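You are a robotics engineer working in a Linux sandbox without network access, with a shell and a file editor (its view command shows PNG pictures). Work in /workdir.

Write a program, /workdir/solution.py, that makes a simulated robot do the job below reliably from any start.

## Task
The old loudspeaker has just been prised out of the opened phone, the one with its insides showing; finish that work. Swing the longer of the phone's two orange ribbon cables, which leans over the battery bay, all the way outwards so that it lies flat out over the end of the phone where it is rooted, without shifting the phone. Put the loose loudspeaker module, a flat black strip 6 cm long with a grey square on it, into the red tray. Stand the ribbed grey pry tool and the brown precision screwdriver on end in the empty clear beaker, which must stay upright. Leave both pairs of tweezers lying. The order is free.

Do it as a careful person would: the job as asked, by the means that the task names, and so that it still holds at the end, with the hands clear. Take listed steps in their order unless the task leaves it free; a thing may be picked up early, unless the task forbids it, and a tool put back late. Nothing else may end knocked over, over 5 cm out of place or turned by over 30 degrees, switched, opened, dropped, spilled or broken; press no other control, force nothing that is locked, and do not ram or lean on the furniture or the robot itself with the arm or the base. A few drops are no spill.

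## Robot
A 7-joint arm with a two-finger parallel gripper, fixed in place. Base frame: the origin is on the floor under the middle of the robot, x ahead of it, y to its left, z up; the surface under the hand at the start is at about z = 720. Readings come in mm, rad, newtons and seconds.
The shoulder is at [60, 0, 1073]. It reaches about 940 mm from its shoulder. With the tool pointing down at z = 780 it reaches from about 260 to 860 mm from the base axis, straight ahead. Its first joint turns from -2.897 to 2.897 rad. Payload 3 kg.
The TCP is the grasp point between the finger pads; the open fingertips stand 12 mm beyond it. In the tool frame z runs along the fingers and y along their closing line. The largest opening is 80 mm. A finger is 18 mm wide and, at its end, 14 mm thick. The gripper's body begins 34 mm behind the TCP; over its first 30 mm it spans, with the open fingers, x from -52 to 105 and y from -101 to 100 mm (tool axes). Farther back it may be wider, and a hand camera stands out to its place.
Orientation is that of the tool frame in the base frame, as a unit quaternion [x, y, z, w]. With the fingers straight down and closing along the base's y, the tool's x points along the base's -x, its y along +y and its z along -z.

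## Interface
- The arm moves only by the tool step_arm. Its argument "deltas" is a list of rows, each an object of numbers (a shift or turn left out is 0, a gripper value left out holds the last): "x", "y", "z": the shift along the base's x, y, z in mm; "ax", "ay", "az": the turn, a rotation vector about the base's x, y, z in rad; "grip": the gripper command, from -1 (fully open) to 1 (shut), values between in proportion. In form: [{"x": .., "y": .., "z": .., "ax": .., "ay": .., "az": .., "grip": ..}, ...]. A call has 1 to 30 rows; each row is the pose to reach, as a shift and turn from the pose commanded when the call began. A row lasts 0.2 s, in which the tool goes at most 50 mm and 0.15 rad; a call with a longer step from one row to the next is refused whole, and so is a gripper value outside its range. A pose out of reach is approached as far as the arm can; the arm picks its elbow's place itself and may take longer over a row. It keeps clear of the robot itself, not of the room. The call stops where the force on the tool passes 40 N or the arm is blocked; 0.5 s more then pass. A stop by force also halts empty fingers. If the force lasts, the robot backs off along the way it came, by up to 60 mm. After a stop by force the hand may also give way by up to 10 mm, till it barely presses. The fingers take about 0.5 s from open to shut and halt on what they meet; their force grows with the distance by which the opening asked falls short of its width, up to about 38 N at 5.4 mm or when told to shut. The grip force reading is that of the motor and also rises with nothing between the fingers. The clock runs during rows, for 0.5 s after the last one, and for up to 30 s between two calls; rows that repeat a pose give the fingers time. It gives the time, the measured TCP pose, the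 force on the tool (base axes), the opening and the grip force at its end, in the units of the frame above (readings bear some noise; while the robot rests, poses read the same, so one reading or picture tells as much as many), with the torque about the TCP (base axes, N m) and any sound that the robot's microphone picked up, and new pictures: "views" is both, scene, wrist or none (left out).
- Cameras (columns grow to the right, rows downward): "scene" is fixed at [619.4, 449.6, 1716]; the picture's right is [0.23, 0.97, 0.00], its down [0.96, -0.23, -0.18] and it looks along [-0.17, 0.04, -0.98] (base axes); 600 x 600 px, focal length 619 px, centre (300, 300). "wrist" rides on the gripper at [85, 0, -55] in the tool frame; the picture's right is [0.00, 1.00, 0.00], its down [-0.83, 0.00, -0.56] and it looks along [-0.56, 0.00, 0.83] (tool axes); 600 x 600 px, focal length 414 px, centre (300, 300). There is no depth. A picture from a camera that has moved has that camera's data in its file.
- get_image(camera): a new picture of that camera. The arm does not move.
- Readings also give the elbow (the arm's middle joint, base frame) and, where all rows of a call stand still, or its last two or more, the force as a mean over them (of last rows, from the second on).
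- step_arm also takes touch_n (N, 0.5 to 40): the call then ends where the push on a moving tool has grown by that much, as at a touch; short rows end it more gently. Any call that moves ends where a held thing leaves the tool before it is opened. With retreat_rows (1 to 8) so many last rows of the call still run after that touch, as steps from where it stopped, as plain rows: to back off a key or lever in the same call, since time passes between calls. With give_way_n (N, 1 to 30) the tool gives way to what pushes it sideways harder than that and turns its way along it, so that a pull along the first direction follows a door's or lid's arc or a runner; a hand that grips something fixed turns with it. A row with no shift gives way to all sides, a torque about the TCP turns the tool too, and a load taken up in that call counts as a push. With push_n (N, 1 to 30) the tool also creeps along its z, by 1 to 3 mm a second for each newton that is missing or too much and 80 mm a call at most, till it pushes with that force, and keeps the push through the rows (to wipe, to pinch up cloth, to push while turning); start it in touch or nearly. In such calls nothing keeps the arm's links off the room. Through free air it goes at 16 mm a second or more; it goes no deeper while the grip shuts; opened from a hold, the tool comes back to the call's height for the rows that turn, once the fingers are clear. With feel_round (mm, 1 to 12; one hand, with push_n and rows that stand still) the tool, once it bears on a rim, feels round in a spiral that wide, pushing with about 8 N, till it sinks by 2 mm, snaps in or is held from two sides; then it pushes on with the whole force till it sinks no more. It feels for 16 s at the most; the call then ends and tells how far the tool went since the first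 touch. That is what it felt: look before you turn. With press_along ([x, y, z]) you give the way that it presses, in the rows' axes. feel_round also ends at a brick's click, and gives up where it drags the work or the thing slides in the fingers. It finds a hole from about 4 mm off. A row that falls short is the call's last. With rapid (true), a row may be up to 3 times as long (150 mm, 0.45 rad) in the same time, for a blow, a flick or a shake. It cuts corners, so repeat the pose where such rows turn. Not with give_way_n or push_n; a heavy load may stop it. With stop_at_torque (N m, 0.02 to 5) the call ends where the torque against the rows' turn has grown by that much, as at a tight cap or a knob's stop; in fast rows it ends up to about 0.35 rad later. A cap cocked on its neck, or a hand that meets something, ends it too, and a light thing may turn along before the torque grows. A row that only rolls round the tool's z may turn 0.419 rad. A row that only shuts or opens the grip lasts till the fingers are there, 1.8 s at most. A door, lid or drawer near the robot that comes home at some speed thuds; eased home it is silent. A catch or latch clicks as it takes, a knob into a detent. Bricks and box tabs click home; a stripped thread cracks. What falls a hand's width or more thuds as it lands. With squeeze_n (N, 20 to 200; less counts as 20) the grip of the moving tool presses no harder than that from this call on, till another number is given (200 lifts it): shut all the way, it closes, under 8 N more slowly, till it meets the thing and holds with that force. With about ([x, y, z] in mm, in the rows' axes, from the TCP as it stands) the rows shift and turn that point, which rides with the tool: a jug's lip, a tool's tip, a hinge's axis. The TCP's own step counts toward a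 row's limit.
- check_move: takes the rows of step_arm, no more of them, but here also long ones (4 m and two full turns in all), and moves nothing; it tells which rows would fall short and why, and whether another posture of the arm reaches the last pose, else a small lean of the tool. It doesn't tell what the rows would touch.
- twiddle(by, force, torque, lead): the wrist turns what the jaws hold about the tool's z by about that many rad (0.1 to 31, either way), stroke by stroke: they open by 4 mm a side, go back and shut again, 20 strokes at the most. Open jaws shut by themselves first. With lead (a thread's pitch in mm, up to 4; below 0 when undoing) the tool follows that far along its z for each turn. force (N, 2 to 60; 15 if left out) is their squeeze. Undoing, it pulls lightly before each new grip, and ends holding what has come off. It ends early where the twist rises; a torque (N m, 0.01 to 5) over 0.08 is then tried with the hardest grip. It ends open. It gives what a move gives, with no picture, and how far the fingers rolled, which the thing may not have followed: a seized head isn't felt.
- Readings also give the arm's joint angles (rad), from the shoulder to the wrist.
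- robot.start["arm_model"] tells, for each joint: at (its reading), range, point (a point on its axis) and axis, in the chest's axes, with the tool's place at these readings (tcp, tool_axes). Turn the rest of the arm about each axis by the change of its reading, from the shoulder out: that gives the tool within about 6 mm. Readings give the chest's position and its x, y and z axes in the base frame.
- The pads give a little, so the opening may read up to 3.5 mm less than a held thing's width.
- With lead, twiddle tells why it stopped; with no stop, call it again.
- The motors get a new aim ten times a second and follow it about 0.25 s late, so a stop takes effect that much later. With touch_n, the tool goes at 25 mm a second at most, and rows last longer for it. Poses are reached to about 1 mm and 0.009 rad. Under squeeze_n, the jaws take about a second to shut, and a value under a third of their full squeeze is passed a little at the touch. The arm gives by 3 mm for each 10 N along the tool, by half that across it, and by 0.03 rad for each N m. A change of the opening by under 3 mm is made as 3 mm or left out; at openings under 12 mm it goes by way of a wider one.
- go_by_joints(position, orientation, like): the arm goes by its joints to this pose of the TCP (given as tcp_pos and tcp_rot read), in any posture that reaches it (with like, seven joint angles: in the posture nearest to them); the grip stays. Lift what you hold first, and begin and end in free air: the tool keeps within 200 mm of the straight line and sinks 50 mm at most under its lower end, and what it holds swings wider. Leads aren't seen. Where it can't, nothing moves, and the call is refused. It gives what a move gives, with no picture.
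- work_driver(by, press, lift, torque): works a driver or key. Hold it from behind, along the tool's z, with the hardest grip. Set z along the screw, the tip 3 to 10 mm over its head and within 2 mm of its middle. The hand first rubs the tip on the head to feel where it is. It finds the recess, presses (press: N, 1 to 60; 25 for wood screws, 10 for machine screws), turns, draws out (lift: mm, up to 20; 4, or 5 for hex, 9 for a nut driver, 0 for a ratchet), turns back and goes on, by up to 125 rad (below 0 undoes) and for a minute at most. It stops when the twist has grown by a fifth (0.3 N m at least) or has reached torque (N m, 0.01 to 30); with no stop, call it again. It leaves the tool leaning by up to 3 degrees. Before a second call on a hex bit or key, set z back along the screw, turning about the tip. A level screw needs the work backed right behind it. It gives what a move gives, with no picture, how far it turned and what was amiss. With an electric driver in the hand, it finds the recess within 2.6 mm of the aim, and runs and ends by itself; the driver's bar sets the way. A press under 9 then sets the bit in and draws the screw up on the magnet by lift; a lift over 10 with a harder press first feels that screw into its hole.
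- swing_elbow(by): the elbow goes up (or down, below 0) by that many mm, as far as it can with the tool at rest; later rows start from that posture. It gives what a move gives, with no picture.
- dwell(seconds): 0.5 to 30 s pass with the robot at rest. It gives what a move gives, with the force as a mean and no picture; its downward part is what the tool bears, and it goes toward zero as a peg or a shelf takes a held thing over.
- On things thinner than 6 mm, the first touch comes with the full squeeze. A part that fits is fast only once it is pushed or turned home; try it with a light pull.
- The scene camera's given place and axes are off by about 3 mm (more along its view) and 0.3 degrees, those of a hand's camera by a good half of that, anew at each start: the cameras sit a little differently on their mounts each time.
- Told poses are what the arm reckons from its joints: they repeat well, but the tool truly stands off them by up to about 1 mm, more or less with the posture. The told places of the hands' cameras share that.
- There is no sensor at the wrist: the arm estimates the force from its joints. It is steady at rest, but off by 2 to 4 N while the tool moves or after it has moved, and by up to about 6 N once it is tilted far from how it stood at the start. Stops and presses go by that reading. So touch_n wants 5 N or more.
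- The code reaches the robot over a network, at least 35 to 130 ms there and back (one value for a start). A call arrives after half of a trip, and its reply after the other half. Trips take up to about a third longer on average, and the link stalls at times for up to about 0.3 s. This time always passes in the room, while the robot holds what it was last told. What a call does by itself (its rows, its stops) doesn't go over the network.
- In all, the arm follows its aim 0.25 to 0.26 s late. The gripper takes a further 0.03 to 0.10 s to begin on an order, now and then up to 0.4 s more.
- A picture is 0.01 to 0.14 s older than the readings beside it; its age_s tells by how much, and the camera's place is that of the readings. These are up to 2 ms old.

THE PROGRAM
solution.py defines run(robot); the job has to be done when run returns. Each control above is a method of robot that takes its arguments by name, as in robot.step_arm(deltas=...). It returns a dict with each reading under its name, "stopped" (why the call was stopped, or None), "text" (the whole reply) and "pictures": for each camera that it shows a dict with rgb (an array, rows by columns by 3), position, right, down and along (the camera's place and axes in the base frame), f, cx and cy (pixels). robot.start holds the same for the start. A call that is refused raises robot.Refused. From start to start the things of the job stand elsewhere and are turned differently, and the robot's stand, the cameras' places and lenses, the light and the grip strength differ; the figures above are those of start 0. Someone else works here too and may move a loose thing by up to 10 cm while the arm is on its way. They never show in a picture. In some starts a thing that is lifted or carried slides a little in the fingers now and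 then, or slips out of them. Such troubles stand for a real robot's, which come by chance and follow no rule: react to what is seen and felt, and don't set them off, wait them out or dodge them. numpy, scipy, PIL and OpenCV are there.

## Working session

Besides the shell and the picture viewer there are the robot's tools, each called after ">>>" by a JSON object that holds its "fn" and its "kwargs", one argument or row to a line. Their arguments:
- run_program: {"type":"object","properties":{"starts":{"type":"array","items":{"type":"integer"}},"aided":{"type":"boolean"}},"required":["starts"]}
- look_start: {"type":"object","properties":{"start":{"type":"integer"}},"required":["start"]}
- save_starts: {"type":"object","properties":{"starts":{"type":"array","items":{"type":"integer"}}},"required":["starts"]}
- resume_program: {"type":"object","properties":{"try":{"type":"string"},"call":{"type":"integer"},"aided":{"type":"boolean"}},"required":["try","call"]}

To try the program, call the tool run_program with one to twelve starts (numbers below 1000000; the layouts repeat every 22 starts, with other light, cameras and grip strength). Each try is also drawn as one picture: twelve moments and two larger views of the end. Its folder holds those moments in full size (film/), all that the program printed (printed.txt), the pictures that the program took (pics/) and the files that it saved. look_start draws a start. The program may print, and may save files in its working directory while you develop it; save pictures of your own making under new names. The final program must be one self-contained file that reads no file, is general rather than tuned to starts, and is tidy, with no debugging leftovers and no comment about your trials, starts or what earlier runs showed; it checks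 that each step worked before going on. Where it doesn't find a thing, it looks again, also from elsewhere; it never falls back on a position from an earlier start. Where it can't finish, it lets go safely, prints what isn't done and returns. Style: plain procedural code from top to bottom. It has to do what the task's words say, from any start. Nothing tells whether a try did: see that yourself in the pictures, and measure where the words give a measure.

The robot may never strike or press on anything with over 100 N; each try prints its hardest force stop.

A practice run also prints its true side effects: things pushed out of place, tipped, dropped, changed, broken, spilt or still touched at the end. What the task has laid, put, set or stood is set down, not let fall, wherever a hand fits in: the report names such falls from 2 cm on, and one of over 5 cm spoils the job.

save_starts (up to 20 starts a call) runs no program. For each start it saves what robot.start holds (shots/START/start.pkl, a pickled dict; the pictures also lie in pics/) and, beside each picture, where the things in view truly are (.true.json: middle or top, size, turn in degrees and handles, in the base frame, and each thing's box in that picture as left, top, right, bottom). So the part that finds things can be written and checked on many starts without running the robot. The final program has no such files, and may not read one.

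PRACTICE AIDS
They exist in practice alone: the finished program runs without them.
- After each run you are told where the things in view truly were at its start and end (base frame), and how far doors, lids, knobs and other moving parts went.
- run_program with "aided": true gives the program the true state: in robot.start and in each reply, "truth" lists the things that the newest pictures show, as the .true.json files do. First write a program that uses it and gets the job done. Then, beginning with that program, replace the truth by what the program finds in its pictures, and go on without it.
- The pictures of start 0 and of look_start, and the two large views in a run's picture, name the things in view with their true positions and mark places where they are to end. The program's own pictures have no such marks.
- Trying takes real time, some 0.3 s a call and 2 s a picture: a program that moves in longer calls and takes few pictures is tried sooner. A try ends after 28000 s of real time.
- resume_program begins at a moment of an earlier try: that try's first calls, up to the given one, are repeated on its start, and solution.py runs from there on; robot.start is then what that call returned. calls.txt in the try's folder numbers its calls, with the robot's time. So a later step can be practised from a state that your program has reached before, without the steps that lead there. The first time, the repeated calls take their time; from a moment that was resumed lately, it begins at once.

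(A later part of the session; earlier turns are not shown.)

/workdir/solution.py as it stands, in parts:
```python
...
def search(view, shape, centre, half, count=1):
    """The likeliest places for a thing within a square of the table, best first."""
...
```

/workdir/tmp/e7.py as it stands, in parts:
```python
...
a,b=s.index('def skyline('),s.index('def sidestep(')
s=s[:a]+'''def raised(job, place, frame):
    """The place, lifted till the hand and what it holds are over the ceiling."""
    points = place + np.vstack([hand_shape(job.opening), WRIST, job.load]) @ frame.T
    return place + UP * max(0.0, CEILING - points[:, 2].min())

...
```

>>> {"fn": "run_program", "kwargs": {
  "starts": [191,192,193,194,195,196,197,198,199,200,201]
}}

```text
start 191: the program ran to its end; ended at 416 s after 161 calls; force stops 0; side effects: none; picture: runs/077_start191/film.png
truly, at the start (base frame, mm): wide orange flat cable middle [545.0, 91.0, 734.0], turned to 158.0 degrees (shut 0.0, open 180.0); old loudspeaker module middle [663.0, 45.0, 722.0], turned -135.0 degrees; red job tray middle [612.0, -145.0, 745.0], turned -135.0 degrees; ribbed pry tool middle [697.0, 272.0, 724.0], turned 126.0 degrees; clear water beaker middle [925.0, 64.0, 778.0], turned 136.0 degrees; precision screwdriver middle [694.0, 216.0, 726.0], turned -82.0 degrees; ports drawer middle [436.0, -270.0, 839.0], slid to 0.0 (shut 0.0, open 105.0); cameras drawer middle [374.0, -332.0, 839.0], slid to 0.0 (shut 0.0, open 105.0); brackets drawer middle [436.0, -270.0, 788.0], slid to 0.0 (shut 0.0, open 105.0); small parts cabinet middle [371.0, -329.0, 798.0], turned 45.0 degrees; trays drawer middle [374.0, -332.0, 788.0], slid to 0.0 (shut 0.0, open 105.0); scrap drawer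 middle [436.0, -270.0, 737.0], slid to 0.0 (shut 0.0, open 105.0); old phone battery pull tab middle [490.0, -57.0, 722.0], turned to -9.0 degrees (shut -9.0, open 180.0); speakers drawer middle [313.0, -393.0, 839.0], slid to 0.0 (shut 0.0, open 105.0); old phone battery middle [489.0, -17.0, 722.0], turned 179.0 degrees; screws drawer middle [374.0, -332.0, 737.0], slid to 0.0 (shut 0.0, open 105.0)
truly, at the end (base frame, mm): wide orange flat cable middle [524.0, 64.0, 727.0], turned to 0.1 degrees (shut 0.0, open 180.0); old loudspeaker module middle [613.0, -144.0, 726.0], turned 165.0 degrees; red job tray middle [612.0, -145.0, 745.0], turned -135.0 degrees; ribbed pry tool middle [919.0, 67.0, 793.0], turned -46.0 degrees; clear water beaker middle [925.0, 64.0, 778.0], turned 136.0 degrees; precision screwdriver middle [932.0, 70.0, 776.0], turned 44.0 degrees; swivel cap middle [946.0, 83.0, 831.0], turned to 4.8 degrees (shut 0.0, open 360.0); wipes box middle [889.0, 179.0, 761.0], turned -92.0 degrees; blue flux box middle [817.0, 165.0, 750.0], turned -91.0 degrees; black port tester middle [889.0, 179.0, 736.0], turned -89.0 degrees; clear parts tub middle [855.0, 204.0, 750.0], turned -91.0 degrees; stickers box middle [895.0, 226.0, 754.0], turned -90.0 degrees; solder paste box middle [807.0, 202.0, 738.0], turned -160.0 degrees; red phone middle [909.0, -60.0, 724.0], turned -127.0 degrees; amber heat tape roll middle [842.0, 230.0, 740.0], turned -135.0 degrees; black circuit board middle [1036.0, 46.0, 721.0], turned -143.0 degrees
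truly, parts that move: wide orange flat cable turns from 0 (shut) to 180 (open) degrees: 158 at the start, 0.1 to 158 on the way, 0.1 at the end; ports drawer slides from 0 (shut) to 105 (open) mm: 0 at the start, 0 to 0 on the way, 0 at the end; cameras drawer slides from 0 (shut) to 105 (open) mm: 0 at the start, 0 to 0 on the way, 0 at the end; brackets drawer slides from 0 (shut) to 105 (open) mm: 0 at the start, 0 to 0 on the way, 0 at the end; trays drawer slides from 0 (shut) to 105 (open) mm: 0 at the start, 0 to 0 on the way, 0 at the end; scrap drawer slides from 0 (shut) to 105 (open) mm: 0 at the start, 0 to 0 on the way, 0 at the end; old phone battery pull tab turns from -9 (shut) to 180 (open) degrees: -9 at the start, -9 to -9 on the way, -9 at the end; speakers drawer slides from 0 (shut) to 105 (open) mm: 0 at the start, 0 to 0 on the way, 0 at the end
stow_speaker: the fingers did not close on the loudspeaker
check_speaker: the loudspeaker is not in the tray
All done.

start 192: the program ran to its end; ended at 374 s after 142 calls; force stops 0; side effects: none; picture: runs/077_start192/film.png
truly, at the start (base frame, mm): wide orange flat cable middle [321.0, 500.0, 734.0], turned to 158.0 degrees (shut 0.0, open 180.0); old loudspeaker module middle [437.0, 550.0, 722.0], turned -90.0 degrees; red job tray middle [715.0, 346.0, 745.0], turned 81.0 degrees; ribbed pry tool middle [301.0, 735.0, 724.0], turned 171.0 degrees; clear water beaker middle [532.0, 593.0, 778.0], turned 154.0 degrees; precision screwdriver middle [339.0, 694.0, 726.0], turned -37.0 degrees
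truly, at the end (base frame, mm): wide orange flat cable middle [326.0, 466.0, 727.0], turned to 0.9 degrees (shut 0.0, open 180.0); old loudspeaker module middle [716.0, 346.0, 726.0], turned -24.0 degrees; red job tray middle [715.0, 346.0, 745.0], turned 81.0 degrees; ribbed pry tool middle [540.0, 596.0, 794.0], turned 171.0 degrees; clear water beaker middle [532.0, 593.0, 778.0], turned 155.0 degrees; precision screwdriver middle [542.0, 586.0, 776.0], turned -30.0 degrees; swivel cap middle [556.0, 578.0, 832.0], turned to 1.3 degrees (shut 0.0, open 360.0); small steel bracket middle [392.0, 570.0, 720.0], turned -90.0 degrees; white pry card middle [419.0, 663.0, 720.0], turned -90.0 degrees; front camera module middle [380.0, 506.0, 722.0], turned -57.0 degrees; blue flux box middle [461.0, 744.0, 750.0], turned -46.0 degrees; solder paste box middle [429.0, 763.0, 738.0], turned -115.0 degrees; sim eject pin middle [367.0, 706.0, 720.0], turned -90.0 degrees; teal phone middle [685.0, 540.0, 724.0], turned -94.0 degrees; wipes box middle [502.0, 805.0, 761.0], turned -47.0 degrees; red phone middle [685.0, 650.0, 724.0], turned -82.0 degrees
truly, parts that move: wide orange flat cable turns from 0 (shut) to 180 (open) degrees: 158 at the start, 0.9 to 158 on the way, 0.9 at the end; ports drawer slides from 0 (shut) to 105 (open) mm: 0 at the start, 0 to 0 on the way, 0 at the end; cameras drawer slides from 0 (shut) to 105 (open) mm: 0 at the start, 0 to 0 on the way, 0 at the end; brackets drawer slides from 0 (shut) to 105 (open) mm: 0 at the start, 0 to 0 on the way, 0 at the end; trays drawer slides from 0 (shut) to 105 (open) mm: 0 at the start, 0 to 0 on the way, 0 at the end; old phone battery pull tab turns from -9 (shut) to 180 (open) degrees: -9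 at the start, -9 to -9 on the way, -9 at the end; scrap drawer slides from 0 (shut) to 105 (open) mm: 0 at the start, 0 to 0 on the way, 0 at the end; speakers drawer slides from 0 (shut) to 105 (open) mm: 0 at the start, 0 to 0 on the way, 0 at the end
All done.

start 193: the program ran to its end; ended at 421 s after 158 calls; force stops 0; side effects: none; picture: runs/077_start193/film.png
truly, at the start (base frame, mm): wide orange flat cable middle [421.0, 450.0, 734.0], turned to 158.0 degrees (shut 0.0, open 180.0); old loudspeaker module middle [537.0, 500.0, 722.0], turned -90.0 degrees; red job tray middle [826.0, 291.0, 745.0], turned 97.0 degrees; ribbed pry tool middle [401.0, 685.0, 724.0], turned 171.0 degrees; clear water beaker middle [650.0, 583.0, 778.0], turned -177.0 degrees; precision screwdriver middle [439.0, 644.0, 726.0], turned -37.0 degrees
truly, at the end (base frame, mm): wide orange flat cable middle [426.0, 416.0, 727.0], turned to 0.7 degrees (shut 0.0, open 180.0); old loudspeaker module middle [831.0, 295.0, 726.0], turned 7.0 degrees; red job tray middle [826.0, 291.0, 745.0], turned 97.0 degrees; ribbed pry tool middle [662.0, 590.0, 794.0], turned 154.0 degrees; clear water beaker middle [651.0, 583.0, 778.0], turned -177.0 degrees; precision screwdriver middle [646.0, 578.0, 770.0], turned -11.0 degrees; swivel cap middle [677.0, 572.0, 819.0], turned to 5.8 degrees (shut 0.0, open 360.0); blue flux box middle [561.0, 694.0, 750.0], turned -46.0 degrees; white pry card middle [519.0, 613.0, 720.0], turned -90.0 degrees; wipes box middle [602.0, 755.0, 761.0], turned -47.0 degrees; solder paste box middle [529.0, 713.0, 738.0], turned -115.0 degrees; red phone middle [785.0, 600.0, 724.0], turned -82.0 degrees; front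 camera module middle [480.0, 456.0, 722.0], turned -57.0 degrees; teal phone middle [785.0, 490.0, 724.0], turned -94.0 degrees; clear parts tub middle [560.0, 748.0, 750.0], turned -46.0 degrees; sim eject pin middle [467.0, 656.0, 720.0], turned -90.0 degrees
truly, parts that move: wide orange flat cable turns from 0 (shut) to 180 (open) degrees: 158 at the start, 0.7 to 158 on the way, 0.7 at the end; ports drawer slides from 0 (shut) to 105 (open) mm: 0 at the start, 0 to 0 on the way, 0 at the end; old phone battery pull tab turns from -9 (shut) to 180 (open) degrees: -9 at the start, -9 to -9 on the way, -9 at the end; brackets drawer slides from 0 (shut) to 105 (open) mm: 0 at the start, 0 to 0 on the way, 0 at the end; cameras drawer slides from 0 (shut) to 105 (open) mm: 0 at the start, 0 to 0 on the way, 0 at the end; short brown flat cable turns from 0 (shut) to 100 (open) degrees: -0 at the start, -0 to -0 on the way, -0 at the end; wide cable middle turns from -25 (shut) to 1 (open) degrees: -7.1 at the start, -25 to -4.8 on the way, -4.8 at the end; wide cable plug turns from -25 (shut) to 1 (open) degrees: -11 at the start, -25 to 1 on the way, 1 at the end
stow_speaker: the loudspeaker does not show where it was
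check_speaker: the loudspeaker is not in the tray
All done.

start 194: the program ran to its end; ended at 367 s after 143 calls; force stops 0; side effects: none; picture: runs/077_start194/film.png
truly, at the start (base frame, mm): wide orange flat cable middle [521.0, 450.0, 734.0], turned to 158.0 degrees (shut 0.0, open 180.0); old loudspeaker module middle [637.0, 500.0, 722.0], turned -90.0 degrees; red job tray middle [771.0, 325.0, 745.0], turned 93.0 degrees; ribbed pry tool middle [501.0, 685.0, 724.0], turned 171.0 degrees; clear water beaker middle [695.0, 588.0, 778.0], turned -165.0 degrees; precision screwdriver middle [539.0, 644.0, 726.0], turned -37.0 degrees; short brown flat cable middle [471.0, 456.0, 723.0], turned to -0.0 degrees (shut 0.0, open 100.0); wide cable plug middle [524.0, 503.0, 764.0], turned to -11.0 degrees (shut -25.0, open 1.0); wide cable middle middle [523.0, 478.0, 747.0], turned to -7.1 degrees (shut -25.0, open 1.0); opened phone middle [496.0, 483.0, 724.0], turned -92.0 degrees
truly, at the end (base frame, mm): wide orange flat cable middle [526.0, 416.0, 727.0], turned to 0.2 degrees (shut 0.0, open 180.0); old loudspeaker module middle [770.0, 327.0, 726.0], turned 3.0 degrees; red job tray middle [772.0, 325.0, 745.0], turned 94.0 degrees; ribbed pry tool middle [702.0, 608.0, 800.0], turned -146.0 degrees; clear water beaker middle [696.0, 588.0, 778.0], turned -165.0 degrees; precision screwdriver middle [703.0, 593.0, 776.0], turned 36.0 degrees; swivel cap middle [719.0, 604.0, 831.0], turned to 7.3 degrees (shut 0.0, open 360.0); blue flux box middle [661.0, 694.0, 750.0], turned -46.0 degrees; white pry card middle [619.0, 613.0, 720.0], turned -90.0 degrees; small steel bracket middle [592.0, 520.0, 720.0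], turned -90.0 degrees; solder paste box middle [629.0, 713.0, 738.0], turned -115.0 degrees; sim eject pin middle [567.0, 656.0, 720.0], turned -90.0 degrees; wipes box middle [702.0, 755.0, 761.0], turned -47.0 degrees; navy tin lid middle [599.0, 733.0, 736.0], turned -90.0 degrees; clear parts tub middle [660.0, 748.0, 750.0], turned -46.0 degrees; amber heat tape roll middle [633.0, 758.0, 740.0], turned -90.0 degrees
truly, parts that move: wide orange flat cable turns from 0 (shut) to 180 (open) degrees: 158 at the start, 0.2 to 158 on the way, 0.2 at the end; short brown flat cable turns from 0 (shut) to 100 (open) degrees: -0 at the start, -0 to -0 on the way, -0 at the end; wide cable plug turns from -25 (shut) to 1 (open) degrees: -11 at the start, -24.9 to 1 on the way, 1 at the end; wide cable middle turns from -25 (shut) to 1 (open) degrees: -7.1 at the start, -25 to -4.1 on the way, -4.1 at the end; old phone battery pull tab turns from -9 (shut) to 180 (open) degrees: -9 at the start, -9 to -9 on the way, -9 at the end; old phone battery lead turns from -10 (shut) to 170 (open) degrees: -0.1 at the start, -0.1 to -0.1 on the way, -0.1 at the end; swivel cap turns from 0 (shut) to 360 (open) degrees: 0 at the start, 0 to 12.7 on the way, 7.3 at the end; fine tweezer leaf turns from 0 (shut) to 8 (open) degrees: 8.2 at the start, 8.2 to 8.2 on the way, 8.2 at the end
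All done.

start 195: the program ran to its end; ended at 371 s after 142 calls; force stops 0; side effects: none; picture: runs/077_start195/film.png
truly, at the start (base frame, mm): wide orange flat cable middle [471.0, 350.0, 734.0], turned to 158.0 degrees (shut 0.0, open 180.0); old loudspeaker module middle [587.0, 400.0, 722.0], turned -90.0 degrees; red job tray middle [810.0, 219.0, 745.0], turned -101.0 degrees; ribbed pry tool middle [451.0, 585.0, 724.0], turned 171.0 degrees; clear water beaker middle [676.0, 446.0, 778.0], turned 156.0 degrees; precision screwdriver middle [488.0, 544.0, 726.0], turned -37.0 degrees; ports drawer middle [649.0, 17.0, 839.0], slid to 0.0 (shut 0.0, open 105.0); old phone battery middle [508.0, 234.0, 722.0], turned -136.0 degrees; old phone battery pull tab middle [536.0, 206.0, 722.0], turned to -9.0 degrees (shut -9.0, open 180.0); old phone battery lead middle [530.0, 285.0, 723.0], turned to -0.1 degrees (shut -10.0, open 170.0); wide cable plug middle [474.0, 404.0, 764.0], turned to -11.0 degrees (shut -25.0, open 1.0); wide cable middle middle [473.0, 378.0, 747.0], turned to -7.1 degrees (shut -25.0, open 1.0); front camera module middle [530.0, 356.0, 722.0], turned -57.0 degrees; short brown flat cable middle [421.0, 356.0, 723.0], turned to -0.0 degrees (shut 0.0, open 100.0); cameras drawer middle [649.0, -70.0, 839.0], slid to 0.0 (shut 0.0, open 105.0); opened phone middle [446.0, 383.0, 724.0], turned -92.0 degrees
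truly, at the end (base frame, mm): wide orange flat cable middle [476.0, 316.0, 727.0], turned to 1.0 degrees (shut 0.0, open 180.0); old loudspeaker module middle [811.0, 219.0, 726.0], turned -11.0 degrees; red job tray middle [810.0, 219.0, 745.0], turned -101.0 degrees; ribbed pry tool middle [677.0, 457.0, 794.0], turned -146.0 degrees; clear water beaker middle [676.0, 446.0, 778.0], turned 156.0 degrees; precision screwdriver middle [689.0, 452.0, 777.0], turned 25.0 degrees; swivel cap middle [702.0, 458.0, 833.0], turned to -8.5 degrees (shut 0.0, open 360.0); small steel bracket middle [542.0, 420.0, 720.0], turned -90.0 degrees; white pry card middle [569.0, 513.0, 720.0], turned -90.0 degrees; blue flux box middle [611.0, 594.0, 750.0], turned -46.0 degrees; solder paste box middle [578.0, 614.0, 738.0], turned -115.0 degrees; sim eject pin middle [517.0, 556.0, 720.0], turned -90.0 degrees; wipes box middle [652.0, 655.0, 761.0], turned -47.0 degrees; old phone battery lead middle [530.0, 285.0, 723.0], turned to -0.1 degrees (shut -10.0, open 170.0); clear parts tub middle [610.0, 648.0, 750.0], turned -46.0 degrees; opened phone middle [446.0, 384.0, 724.0], turned -92.0 degrees
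truly, parts that move: wide orange flat cable turns from 0 (shut) to 180 (open) degrees: 158 at the start, 1 to 158 on the way, 1 at the end; ports drawer slides from 0 (shut) to 105 (open) mm: 0 at the start, 0 to 0 on the way, 0 at the end; old phone battery pull tab turns from -9 (shut) to 180 (open) degrees: -9 at the start, -9 to -9 on the way, -9 at the end; old phone battery lead turns from -10 (shut) to 170 (open) degrees: -0.1 at the start, -0.1 to -0.1 on the way, -0.1 at the end; wide cable plug turns from -25 (shut) to 1 (open) degrees: -11 at the start, -25 to 1 on the way, 1 at the end; wide cable middle turns from -25 (shut) to 1 (open) degrees: -7.1 at the start, -25 to -5.4 on the way, -5.4 at the end; short brown flat cable turns from 0 (shut) to 100 (open) degrees: -0 at the start, -0 to -0 on the way, -0 at the end; cameras drawer slides from 0 (shut) to 105 (open) mm: 0 at the start, 0 to 0 on the way, 0 at the end
All done.

start 196: the program ran to its end; ended at 386 s after 142 calls; force stops 0; side effects: none; picture: runs/077_start196/film.png
truly, at the start (base frame, mm): wide orange flat cable middle [298.0, 368.0, 734.0], turned to 158.0 degrees (shut 0.0, open 180.0); old loudspeaker module middle [344.0, 486.0, 722.0], turned -45.0 degrees; red job tray middle [701.0, 542.0, 745.0], turned -141.0 degrees; ribbed pry tool middle [117.0, 520.0, 724.0], turned -144.0 degrees; clear water beaker middle [287.0, 806.0, 778.0], turned 28.0 degrees; precision screwdriver middle [173.0, 518.0, 726.0], turned 8.0 degrees; screen cleaner spray trigger middle [24.0, 767.0, 900.0], turned to -0.0 degrees (shut 0.0, open 20.0); old blue toothbrush middle [66.0, 566.0, 727.0], turned -45.0 degrees
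truly, at the end (base frame, mm): wide orange flat cable middle [325.0, 348.0, 727.0], turned to 1.1 degrees (shut 0.0, open 180.0); old loudspeaker module middle [684.0, 528.0, 726.0], turned -66.0 degrees; red job tray middle [701.0, 542.0, 745.0], turned -141.0 degrees; ribbed pry tool middle [280.0, 804.0, 793.0], turned 49.0 degrees; clear water beaker middle [287.0, 806.0, 778.0], turned 28.0 degrees; precision screwdriver middle [301.0, 810.0, 777.0], turned 20.0 degrees; swivel cap middle [314.0, 815.0, 834.0], turned to 1.0 degrees (shut 0.0, open 360.0); wipes box middle [205.0, 720.0, 761.0], turned -9.0 degrees; alcohol pump dish middle [131.0, 859.0, 805.0], slid to -0.0 (shut 0.0, open 4.0); stickers box middle [162.0, 732.0, 754.0], turned -9.0 degrees; black port tester middle [205.0, 720.0, 736.0], turned -6.0 degrees; clear parts tub middle [177.0, 689.0, 750.0], turned -8.0 degrees; blue flux box middle [210.0, 648.0, 750.0], turned -6.0 degrees; alcohol dispenser middle [131.0, 859.0, 759.0], turned 135.0 degrees; black circuit board middle [343.0, 859.0, 721.0], turned -53.0 degrees; amber heat tape roll middle [149.0, 681.0, 739.0], turned -53.0 degrees
truly, parts that move: wide orange flat cable turns from 0 (shut) to 180 (open) degrees: 158 at the start, 1.1 to 158 on the way, 1.1 at the end; screen cleaner spray trigger turns from 0 (shut) to 20 (open) degrees: -0 at the start, -0 to -0 on the way, -0 at the end; wide cable plug turns from -25 (shut) to 1 (open) degrees: -11 at the start, -25 to -3.3 on the way, -3.3 at the end; wide cable middle turns from -25 (shut) to 1 (open) degrees: -7.1 at the start, -25 to -3.4 on the way, -3.4 at the end; short brown flat cable turns from 0 (shut) to 100 (open) degrees: -0 at the start, -0 to -0 on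 the way, -0 at the end; fine tweezer leaf turns from 0 (shut) to 8 (open) degrees: 8.2 at the start, 8.2 to 8.2 on the way, 8.2 at the end; perforated tweezer leaf turns from 0 (shut) to 2 (open) degrees: 1.7 at the start, 1.7 to 1.7 on the way, 1.7 at the end; alcohol pump dish slides from 0 (shut) to 4 (open) mm: -0 at the start, -0 to -0 on the way, -0 at the end
stand_tool: the fingers met something above the table
check_tool: the screwdriver does not stand in the beaker
All done.

start 197: the program ran to its end; ended at 352 s after 137 calls; force stops 0; side effects: none; picture: runs/077_start197/film.png
truly, at the start (base frame, mm): wide orange flat cable middle [471.0, 500.0, 734.0], turned to 158.0 degrees (shut 0.0, open 180.0); old loudspeaker module middle [587.0, 550.0, 722.0], turned -90.0 degrees; red job tray middle [758.0, 351.0, 745.0], turned 96.0 degrees; ribbed pry tool middle [451.0, 735.0, 724.0], turned 171.0 degrees; clear water beaker middle [680.0, 574.0, 778.0], turned -17.0 degrees; precision screwdriver middle [488.0, 694.0, 726.0], turned -37.0 degrees
truly, at the end (base frame, mm): wide orange flat cable middle [476.0, 466.0, 727.0], turned to -0.0 degrees (shut 0.0, open 180.0); old loudspeaker module middle [756.0, 378.0, 726.0], turned 50.0 degrees; red job tray middle [758.0, 351.0, 745.0], turned 96.0 degrees; ribbed pry tool middle [692.0, 593.0, 801.0], turned -160.0 degrees; clear water beaker middle [680.0, 574.0, 778.0], turned -17.0 degrees; precision screwdriver middle [690.0, 578.0, 776.0], turned 25.0 degrees; swivel cap middle [706.0, 585.0, 832.0], turned to -8.1 degrees (shut 0.0, open 360.0); small steel bracket middle [542.0, 570.0, 720.0], turned -90.0 degrees; front camera module middle [530.0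, 506.0, 722.0], turned -57.0 degrees; white pry card middle [569.0, 663.0, 720.0], turned -90.0 degrees; blue flux box middle [611.0, 744.0, 750.0], turned -46.0 degrees; teal phone middle [835.0, 540.0, 724.0], turned -94.0 degrees; wide cable middle middle [485.0, 436.0, 726.0], turned to -3.7 degrees (shut -25.0, open 1.0); opened phone middle [446.0, 534.0, 724.0], turned -92.0 degrees; sim eject pin middle [517.0, 706.0, 720.0], turned -90.0 degrees; wide cable plug middle [493.0, 407.0, 725.0], turned to 1.0 degrees (shut -25.0, open 1.0)
truly, parts that move: wide orange flat cable turns from 0 (shut) to 180 (open) degrees: 158 at the start, -0 to 158 on the way, -0 at the end; ports drawer slides from 0 (shut) to 105 (open) mm: 0 at the start, 0 to 0 on the way, 0 at the end; old phone battery pull tab turns from -9 (shut) to 180 (open) degrees: -9 at the start, -9 to -9 on the way, -9 at the end; cameras drawer slides from 0 (shut) to 105 (open) mm: 0 at the start, 0 to 0 on the way, 0 at the end; trays drawer slides from 0 (shut) to 105 (open) mm: 0 at the start, 0 to 0 on the way, 0 at the end; short brown flat cable turns from 0 (shut) to 100 (open) degrees: -0 at the start, -0 to -0 on the way, -0 at the end; speakers drawer slides from 0 (shut) to 105 (open) mm: 0 at the start, 0 to 0 on the way, 0 at the end; wide cable middle turns from -25 (shut) to 1 (open) degrees: -7.1 at the start, -25 to -3.7 on the way, -3.7 at the end
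All done.

start 198: the program ran to its end; ended at 528 s after 204 calls; force stops 0; side effects: none; picture: runs/077_start198/film.png
truly, at the start (base frame, mm): wide orange flat cable middle [421.0, 450.0, 734.0], turned to 158.0 degrees (shut 0.0, open 180.0); old loudspeaker module middle [537.0, 500.0, 722.0], turned -90.0 degrees; red job tray middle [635.0, 330.0, 745.0], turned -90.0 degrees; ribbed pry tool middle [401.0, 685.0, 724.0], turned 171.0 degrees; clear water beaker middle [624.0, 571.0, 778.0], turned -81.0 degrees; precision screwdriver middle [439.0, 644.0, 726.0], turned -37.0 degrees
truly, at the end (base frame, mm): wide orange flat cable middle [426.0, 416.0, 727.0], turned to 1.1 degrees (shut 0.0, open 180.0); old loudspeaker module middle [635.0, 356.0, 726.0], turned -90.0 degrees; red job tray middle [635.0, 330.0, 745.0], turned -90.0 degrees; ribbed pry tool middle [630.0, 578.0, 794.0], turned -86.0 degrees; clear water beaker middle [624.0, 571.0, 778.0], turned -81.0 degrees; precision screwdriver middle [620.0, 586.0, 777.0], turned 112.0 degrees; swivel cap middle [616.0, 598.0, 834.0], turned to 19.9 degrees (shut 0.0, open 360.0); white pry card middle [519.0, 613.0, 720.0], turned -90.0 degrees; blue flux box middle [561.0, 694.0, 750.0], turned -46.0 degrees; small steel bracket middle [492.0, 520.0, 720.0], turned -90.0 degrees; solder paste box middle [529.0, 713.0, 738.0], turned -115.0 degrees; sim eject pin middle [467.0, 656.0, 720.0], turned -90.0 degrees; wipes box middle [602.0, 755.0, 761.0], turned -47.0 degrees; clear parts tub middle [560.0, 748.0, 750.0], turned -46.0 degrees; navy tin lid middle [499.0, 733.0, 736.0], turned -90.0 degrees; black port tester middle [602.0, 755.0, 736.0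], turned -44.0 degrees
truly, parts that move: wide orange flat cable turns from 0 (shut) to 180 (open) degrees: 158 at the start, 1.1 to 158 on the way, 1.1 at the end; short brown flat cable turns from 0 (shut) to 100 (open) degrees: -0 at the start, -0 to -0 on the way, -0 at the end; old phone battery pull tab turns from -9 (shut) to 180 (open) degrees: -9 at the start, -9 to -9 on the way, -9 at the end; wide cable middle turns from -25 (shut) to 1 (open) degrees: -7.1 at the start, -25 to -1.2 on the way, -1.2 at the end; wide cable plug turns from -25 (shut) to 1 (open) degrees: -11 at the start, -25 to -7.8 on the way, -7.8 at the end; ports drawer slides from 0 (shut) to 105 (open) mm: 0 at the start, 0 to 0 on the way, 0 at the end; brackets drawer slides from 0 (shut) to 105 (open) mm: 0 at the start, 0 to 0 on the way, 0 at the end; cameras drawer slides from 0 (shut) to 105 (open) mm: 0 at the start, 0 to 0 on the way, 0 at the end
stand_tool: the screwdriver does not show where it was
check_tool: the screwdriver does not stand in the beaker
stand_tool: it slipped out of the fingers
check_tool: the screwdriver does not stand in the beaker
All done.

start 199: the program ran to its end; ended at 440 s after 170 calls; force stops 0; side effects: none; picture: runs/077_start199/film.png
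truly, at the start (base frame, mm): wide orange flat cable middle [545.0, 20.0, 734.0], turned to 158.0 degrees (shut 0.0, open 180.0); old loudspeaker module middle [663.0, -26.0, 722.0], turned -135.0 degrees; red job tray middle [590.0, -219.0, 745.0], turned -47.0 degrees; ribbed pry tool middle [697.0, 201.0, 724.0], turned 126.0 degrees; clear water beaker middle [762.0, -10.0, 778.0], turned -85.0 degrees; precision screwdriver middle [694.0, 145.0, 726.0], turned -82.0 degrees; wide cable plug middle [585.0, 56.0, 764.0], turned to -11.0 degrees (shut -25.0, open 1.0); wide cable middle middle [566.0, 40.0, 747.0], turned to -7.1 degrees (shut -25.0, open 1.0); old phone battery middle [489.0, -88.0, 722.0], turned 180.0 degrees; short brown flat cable middle [514.0, 60.0, 723.0], turned to -0.0 degrees (shut 0.0, open 100.0); old phone battery pull tab middle [490.0, -127.0, 722.0], turned to -9.0 degrees (shut -9.0, open 180.0); old phone battery lead middle [541.0, -67.0, 723.0], turned to -0.1 degrees (shut -10.0, open 170.0); ports drawer middle [436.0, -341.0, 839.0], slid to 0.0 (shut 0.0, open 105.0)
truly, at the end (base frame, mm): wide orange flat cable middle [523.0, -6.0, 727.0], turned to 1.4 degrees (shut 0.0, open 180.0); old loudspeaker module middle [588.0, -255.0, 726.0], turned -167.0 degrees; red job tray middle [590.0, -219.0, 745.0], turned -47.0 degrees; ribbed pry tool middle [763.0, -2.0, 793.0], turned -122.0 degrees; clear water beaker middle [763.0, -9.0, 778.0], turned -86.0 degrees; precision screwdriver middle [773.0, -10.0, 776.0], turned -10.0 degrees; swivel cap middle [791.0, -13.0, 832.0], turned to 5.6 degrees (shut 0.0, open 360.0); white pry card middle [730.0, 67.0, 720.0], turned -135.0 degrees; blue flux box middle [817.0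, 94.0, 750.0], turned -91.0 degrees; small steel bracket middle [645.0, 20.0, 720.0], turned -135.0 degrees; solder paste box middle [807.0, 131.0, 738.0], turned -160.0 degrees; sim eject pin middle [723.0, 134.0, 720.0], turned -135.0 degrees; front camera module middle [591.0, -17.0, 722.0], turned -102.0 degrees; wipes box middle [889.0, 109.0, 761.0], turned -92.0 degrees; navy tin lid middle [800.0, 166.0, 736.0], turned -135.0 degrees; clear parts tub middle [854.0, 133.0, 750.0], turned -91.0 degrees
truly, parts that move: wide orange flat cable turns from 0 (shut) to 180 (open) degrees: 158 at the start, 1.4 to 158 on the way, 1.4 at the end; wide cable plug turns from -25 (shut) to 1 (open) degrees: -11 at the start, -25 to -8.4 on the way, -8.4 at the end; wide cable middle turns from -25 (shut) to 1 (open) degrees: -7.1 at the start, -25 to -1.3 on the way, -1.3 at the end; short brown flat cable turns from 0 (shut) to 100 (open) degrees: -0 at the start, -0 to -0 on the way, -0 at the end; old phone battery pull tab turns from -9 (shut) to 180 (open) degrees: -9 at the start, -9 to -9 on the way, -9 at the end; old phone battery lead turns from -10 (shut) to 170 (open) degrees: -0.1 at the start, -0.1 to -0.1 on the way, -0.1 at the end; ports drawer slides from 0 (shut) to 105 (open) mm: 0 at the start, 0 to 0 on the way, 0 at the end; fine tweezer leaf turns from 0 (shut) to 8 (open) degrees: 8.2 at the start, 8.2 to 8.2 on the way, 8.2 at the end
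stand_tool: the fingers did not close on the screwdriver
check_tool: the screwdriver does not stand in the beaker
All done.

start 200: the program ran to its end; ended at 362 s after 141 calls; force stops 0; side effects: none; picture: runs/077_start200/film.png
truly, at the start (base frame, mm): wide orange flat cable middle [421.0, 350.0, 734.0], turned to 158.0 degrees (shut 0.0, open 180.0); old loudspeaker module middle [537.0, 400.0, 722.0], turned -90.0 degrees; red job tray middle [818.0, 195.0, 745.0], turned 175.0 degrees; ribbed pry tool middle [401.0, 585.0, 724.0], turned 171.0 degrees; clear water beaker middle [643.0, 481.0, 778.0], turned -167.0 degrees; precision screwdriver middle [438.0, 544.0, 726.0], turned -37.0 degrees; ports drawer middle [599.0, 17.0, 839.0], slid to 0.0 (shut 0.0, open 105.0); cameras drawer middle [599.0, -70.0, 839.0], slid to 0.0 (shut 0.0, open 105.0); brackets drawer middle [599.0, 17.0, 788.0], slid to 0.0 (shut 0.0, open 105.0); small parts cabinet middle [595.0, -70.0, 798.0], turned 90.0 degrees; old phone battery pull tab middle [486.0, 206.0, 722.0], turned to -9.0 degrees (shut -9.0, open 180.0); old phone battery middle [458.0, 234.0, 722.0], turned -136.0 degrees; trays drawer middle [599.0, -70.0, 788.0], slid to 0.0 (shut 0.0, open 105.0); speakers drawer middle [599.0, -157.0, 839.0], slid to 0.0 (shut 0.0, open 105.0); scrap drawer middle [599.0, 17.0, 737.0], slid to 0.0 (shut 0.0, open 105.0); old phone battery lead middle [480.0, 285.0, 723.0], turned to -0.1 degrees (shut -10.0, open 170.0)
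truly, at the end (base frame, mm): wide orange flat cable middle [426.0, 316.0, 727.0], turned to 0.3 degrees (shut 0.0, open 180.0); old loudspeaker module middle [821.0, 196.0, 726.0], turned -95.0 degrees; red job tray middle [818.0, 195.0, 745.0], turned 175.0 degrees; ribbed pry tool middle [656.0, 496.0, 799.0], turned -167.0 degrees; clear water beaker middle [643.0, 481.0, 778.0], turned -167.0 degrees; precision screwdriver middle [656.0, 483.0, 777.0], turned 14.0 degrees; swivel cap middle [671.0, 487.0, 833.0], turned to 13.2 degrees (shut 0.0, open 360.0); blue flux box middle [561.0, 594.0, 750.0], turned -46.0 degrees; white pry card middle [519.0, 513.0, 720.0], turned -90.0 degrees; small steel bracket middle [492.0, 420.0, 720.0], turned -90.0 degrees; solder paste box middle [528.0, 614.0, 738.0], turned -115.0 degrees; wipes box middle [602.0, 655.0, 761.0], turned -47.0 degrees; front camera module middle [480.0, 356.0, 722.0], turned -57.0 degrees; sim eject pin middle [467.0, 556.0, 720.0], turned -90.0 degrees; clear parts tub middle [560.0, 648.0, 750.0], turned -46.0 degrees; red phone middle [785.0, 500.0, 724.0], turned -82.0 degrees
truly, parts that move: wide orange flat cable turns from 0 (shut) to 180 (open) degrees: 158 at the start, 0.3 to 158 on the way, 0.3 at the end; ports drawer slides from 0 (shut) to 105 (open) mm: 0 at the start, 0 to 0 on the way, 0 at the end; cameras drawer slides from 0 (shut) to 105 (open) mm: 0 at the start, 0 to 0 on the way, 0 at the end; brackets drawer slides from 0 (shut) to 105 (open) mm: 0 at the start, 0 to 0 on the way, 0 at the end; old phone battery pull tab turns from -9 (shut) to 180 (open) degrees: -9 at the start, -9 to -9 on the way, -9 at the end; trays drawer slides from 0 (shut) to 105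 (open) mm: 0 at the start, 0 to 0 on the way, 0 at the end; speakers drawer slides from 0 (shut) to 105 (open) mm: 0 at the start, 0 to 0 on the way, 0 at the end; scrap drawer slides from 0 (shut) to 105 (open) mm: 0 at the start, 0 to 0 on the way, 0 at the end
All done.

start 201: the program ran to its end; ended at 364 s after 144 calls; force stops 0; side effects: none; picture: runs/077_start201/film.png
truly, at the start (base frame, mm): wide orange flat cable middle [421.0, 500.0, 734.0], turned to 158.0 degrees (shut 0.0, open 180.0); old loudspeaker module middle [537.0, 550.0, 722.0], turned -90.0 degrees; red job tray middle [657.0, 339.0, 745.0], turned -94.0 degrees; ribbed pry tool middle [401.0, 735.0, 724.0], turned 171.0 degrees; clear water beaker middle [624.0, 589.0, 778.0], turned 18.0 degrees; precision screwdriver middle [438.0, 694.0, 726.0], turned -37.0 degrees; ports drawer middle [599.0, 167.0, 839.0], slid to 0.0 (shut 0.0, open 105.0); cameras drawer middle [599.0, 80.0, 839.0], slid to 0.0 (shut 0.0, open 105.0); small parts cabinet middle [595.0, 80.0, 798.0], turned 90.0 degrees; old phone battery pull tab middle [486.0, 356.0, 722.0], turned to -9.0 degrees (shut -9.0, open 180.0); old phone battery middle [458.0, 384.0, 722.0], turned -136.0 degrees
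truly, at the end (base frame, mm): wide orange flat cable middle [426.0, 466.0, 728.0], turned to 1.8 degrees (shut 0.0, open 180.0); old loudspeaker module middle [657.0, 338.0, 726.0], turned 176.0 degrees; red job tray middle [657.0, 339.0, 745.0], turned -94.0 degrees; ribbed pry tool middle [616.0, 593.0, 794.0], turned -63.0 degrees; clear water beaker middle [624.0, 589.0, 778.0], turned 18.0 degrees; precision screwdriver middle [629.0, 601.0, 777.0], turned 68.0 degrees; swivel cap middle [634.0, 616.0, 833.0], turned to -17.5 degrees (shut 0.0, open 360.0); small steel bracket middle [492.0, 570.0, 720.0], turned -90.0 degrees; white pry card middle [519.0, 663.0, 720.0], turned -90.0 degrees; front camera module middle [480.0, 506.0, 722.0], turned -57.0 degrees; blue flux box middle [561.0, 744.0, 750.0], turned -46.0 degrees; old phone battery lead middle [480.0, 435.0, 723.0], turned to -0.1 degrees (shut -10.0, open 170.0); sim eject pin middle [467.0, 706.0, 720.0], turned -90.0 degrees; teal phone middle [785.0, 540.0, 724.0], turned -94.0 degrees; solder paste box middle [528.0, 764.0, 738.0], turned -115.0 degrees; opened phone middle [396.0, 533.0, 724.0], turned -92.0 degrees
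truly, parts that move: wide orange flat cable turns from 0 (shut) to 180 (open) degrees: 158 at the start, 1.8 to 158 on the way, 1.8 at the end; ports drawer slides from 0 (shut) to 105 (open) mm: 0 at the start, 0 to 0 on the way, 0 at the end; cameras drawer slides from 0 (shut) to 105 (open) mm: 0 at the start, 0 to 0 on the way, 0 at the end; old phone battery pull tab turns from -9 (shut) to 180 (open) degrees: -9 at the start, -9 to -9 on the way, -9 at the end; short brown flat cable turns from 0 (shut) to 100 (open) degrees: -0 at the start, -0 to -0 on the way, -0 at the end; old phone battery lead turns from -10 (shut) to 170 (open) degrees: -0.1 at the start, -0.1 to -0.1 on the way, -0.1 at the end; wide cable middle turns from -25 (shut) to 1 (open) degrees: -7.1 at the start, -25 to -6.7 on the way, -6.7 at the end; wide cable plug turns from -25 (shut) to 1 (open) degrees: -11 at the start, -25 to 1 on the way, 1 at the end
All done.
```

```bash
cd /workdir && python3 - <<'E'
import cv2,glob,numpy as np
ims=[]
for s in range(191,202):
    f=sorted(glob.glob(f'runs/077_start{s}/pics/*_wrist.png'))
    for p in (f[-4],f[-3],f[-1]):
        im=cv2.resize(cv2.imread(p),(200,200),interpolation=cv2.INTER_AREA); cv2.putText(im,str(s),(5,18),0,0.6,(255,0,255),2); ims.append(im)
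while len(ims)%9: ims.append(ims[0]*0)
cv2.imwrite('tmp/b.png',np.vstack([np.hstack(ims[i:i+9]) for i in range(0,len(ims),9)]))
import ast,re
src=open('solution.py').read(); t=ast.parse(src)
names=[n.name for n in t.body if isinstance(n,ast.FunctionDef)]+[x.id for n in t.body if isinstance(n,ast.Assign) for g in n.targets for x in ast.walk(g) if isinstance(x,ast.Name)]
print('unused:',[n for n in set(names) if len(re.findall(r'\b'+n+r'\b',src))<2])
print('imports:',[l for l in src.splitlines() if re.match(r'\s*(import|from) ',l)])
print('suspect:',[l for l in src.splitlines() if re.search(r'\bopen\(|pickle|truth|imwrite|imread|np\.load|sleep|debug|TODO',l)])
print('prints:',[l.strip() for l in src.splitlines() if 'print(' in l])
E
cmp solution.py runs/077_start201/solution.py && echo "solution.py is the file that was run"
```

```text
unused: ['run']
imports: ['from itertools import product', 'from types import SimpleNamespace', 'import cv2', 'import numpy as np', 'from scipy import fft, ndimage, optimize', 'from scipy.spatial.transform import Rotation']
suspect: []
prints: ['print(f"{action.__name__}: {trouble}")', 'print("Not done: " + "; ".join(undone) if undone else "All done.")']
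solution.py is the file that was run
```

View /workdir/tmp/b.png

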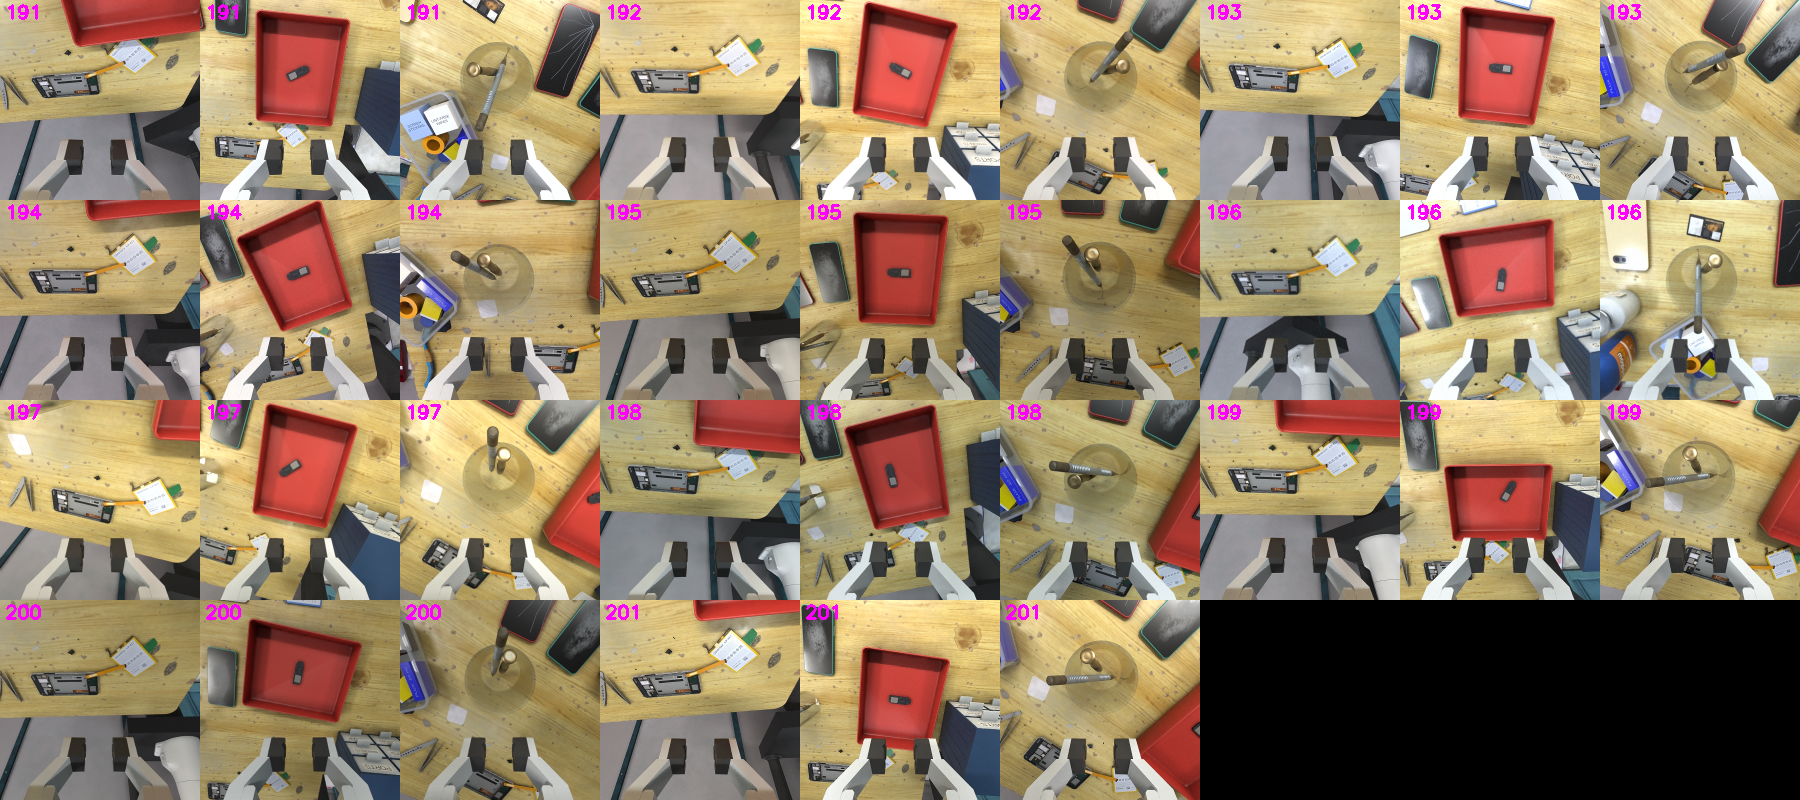

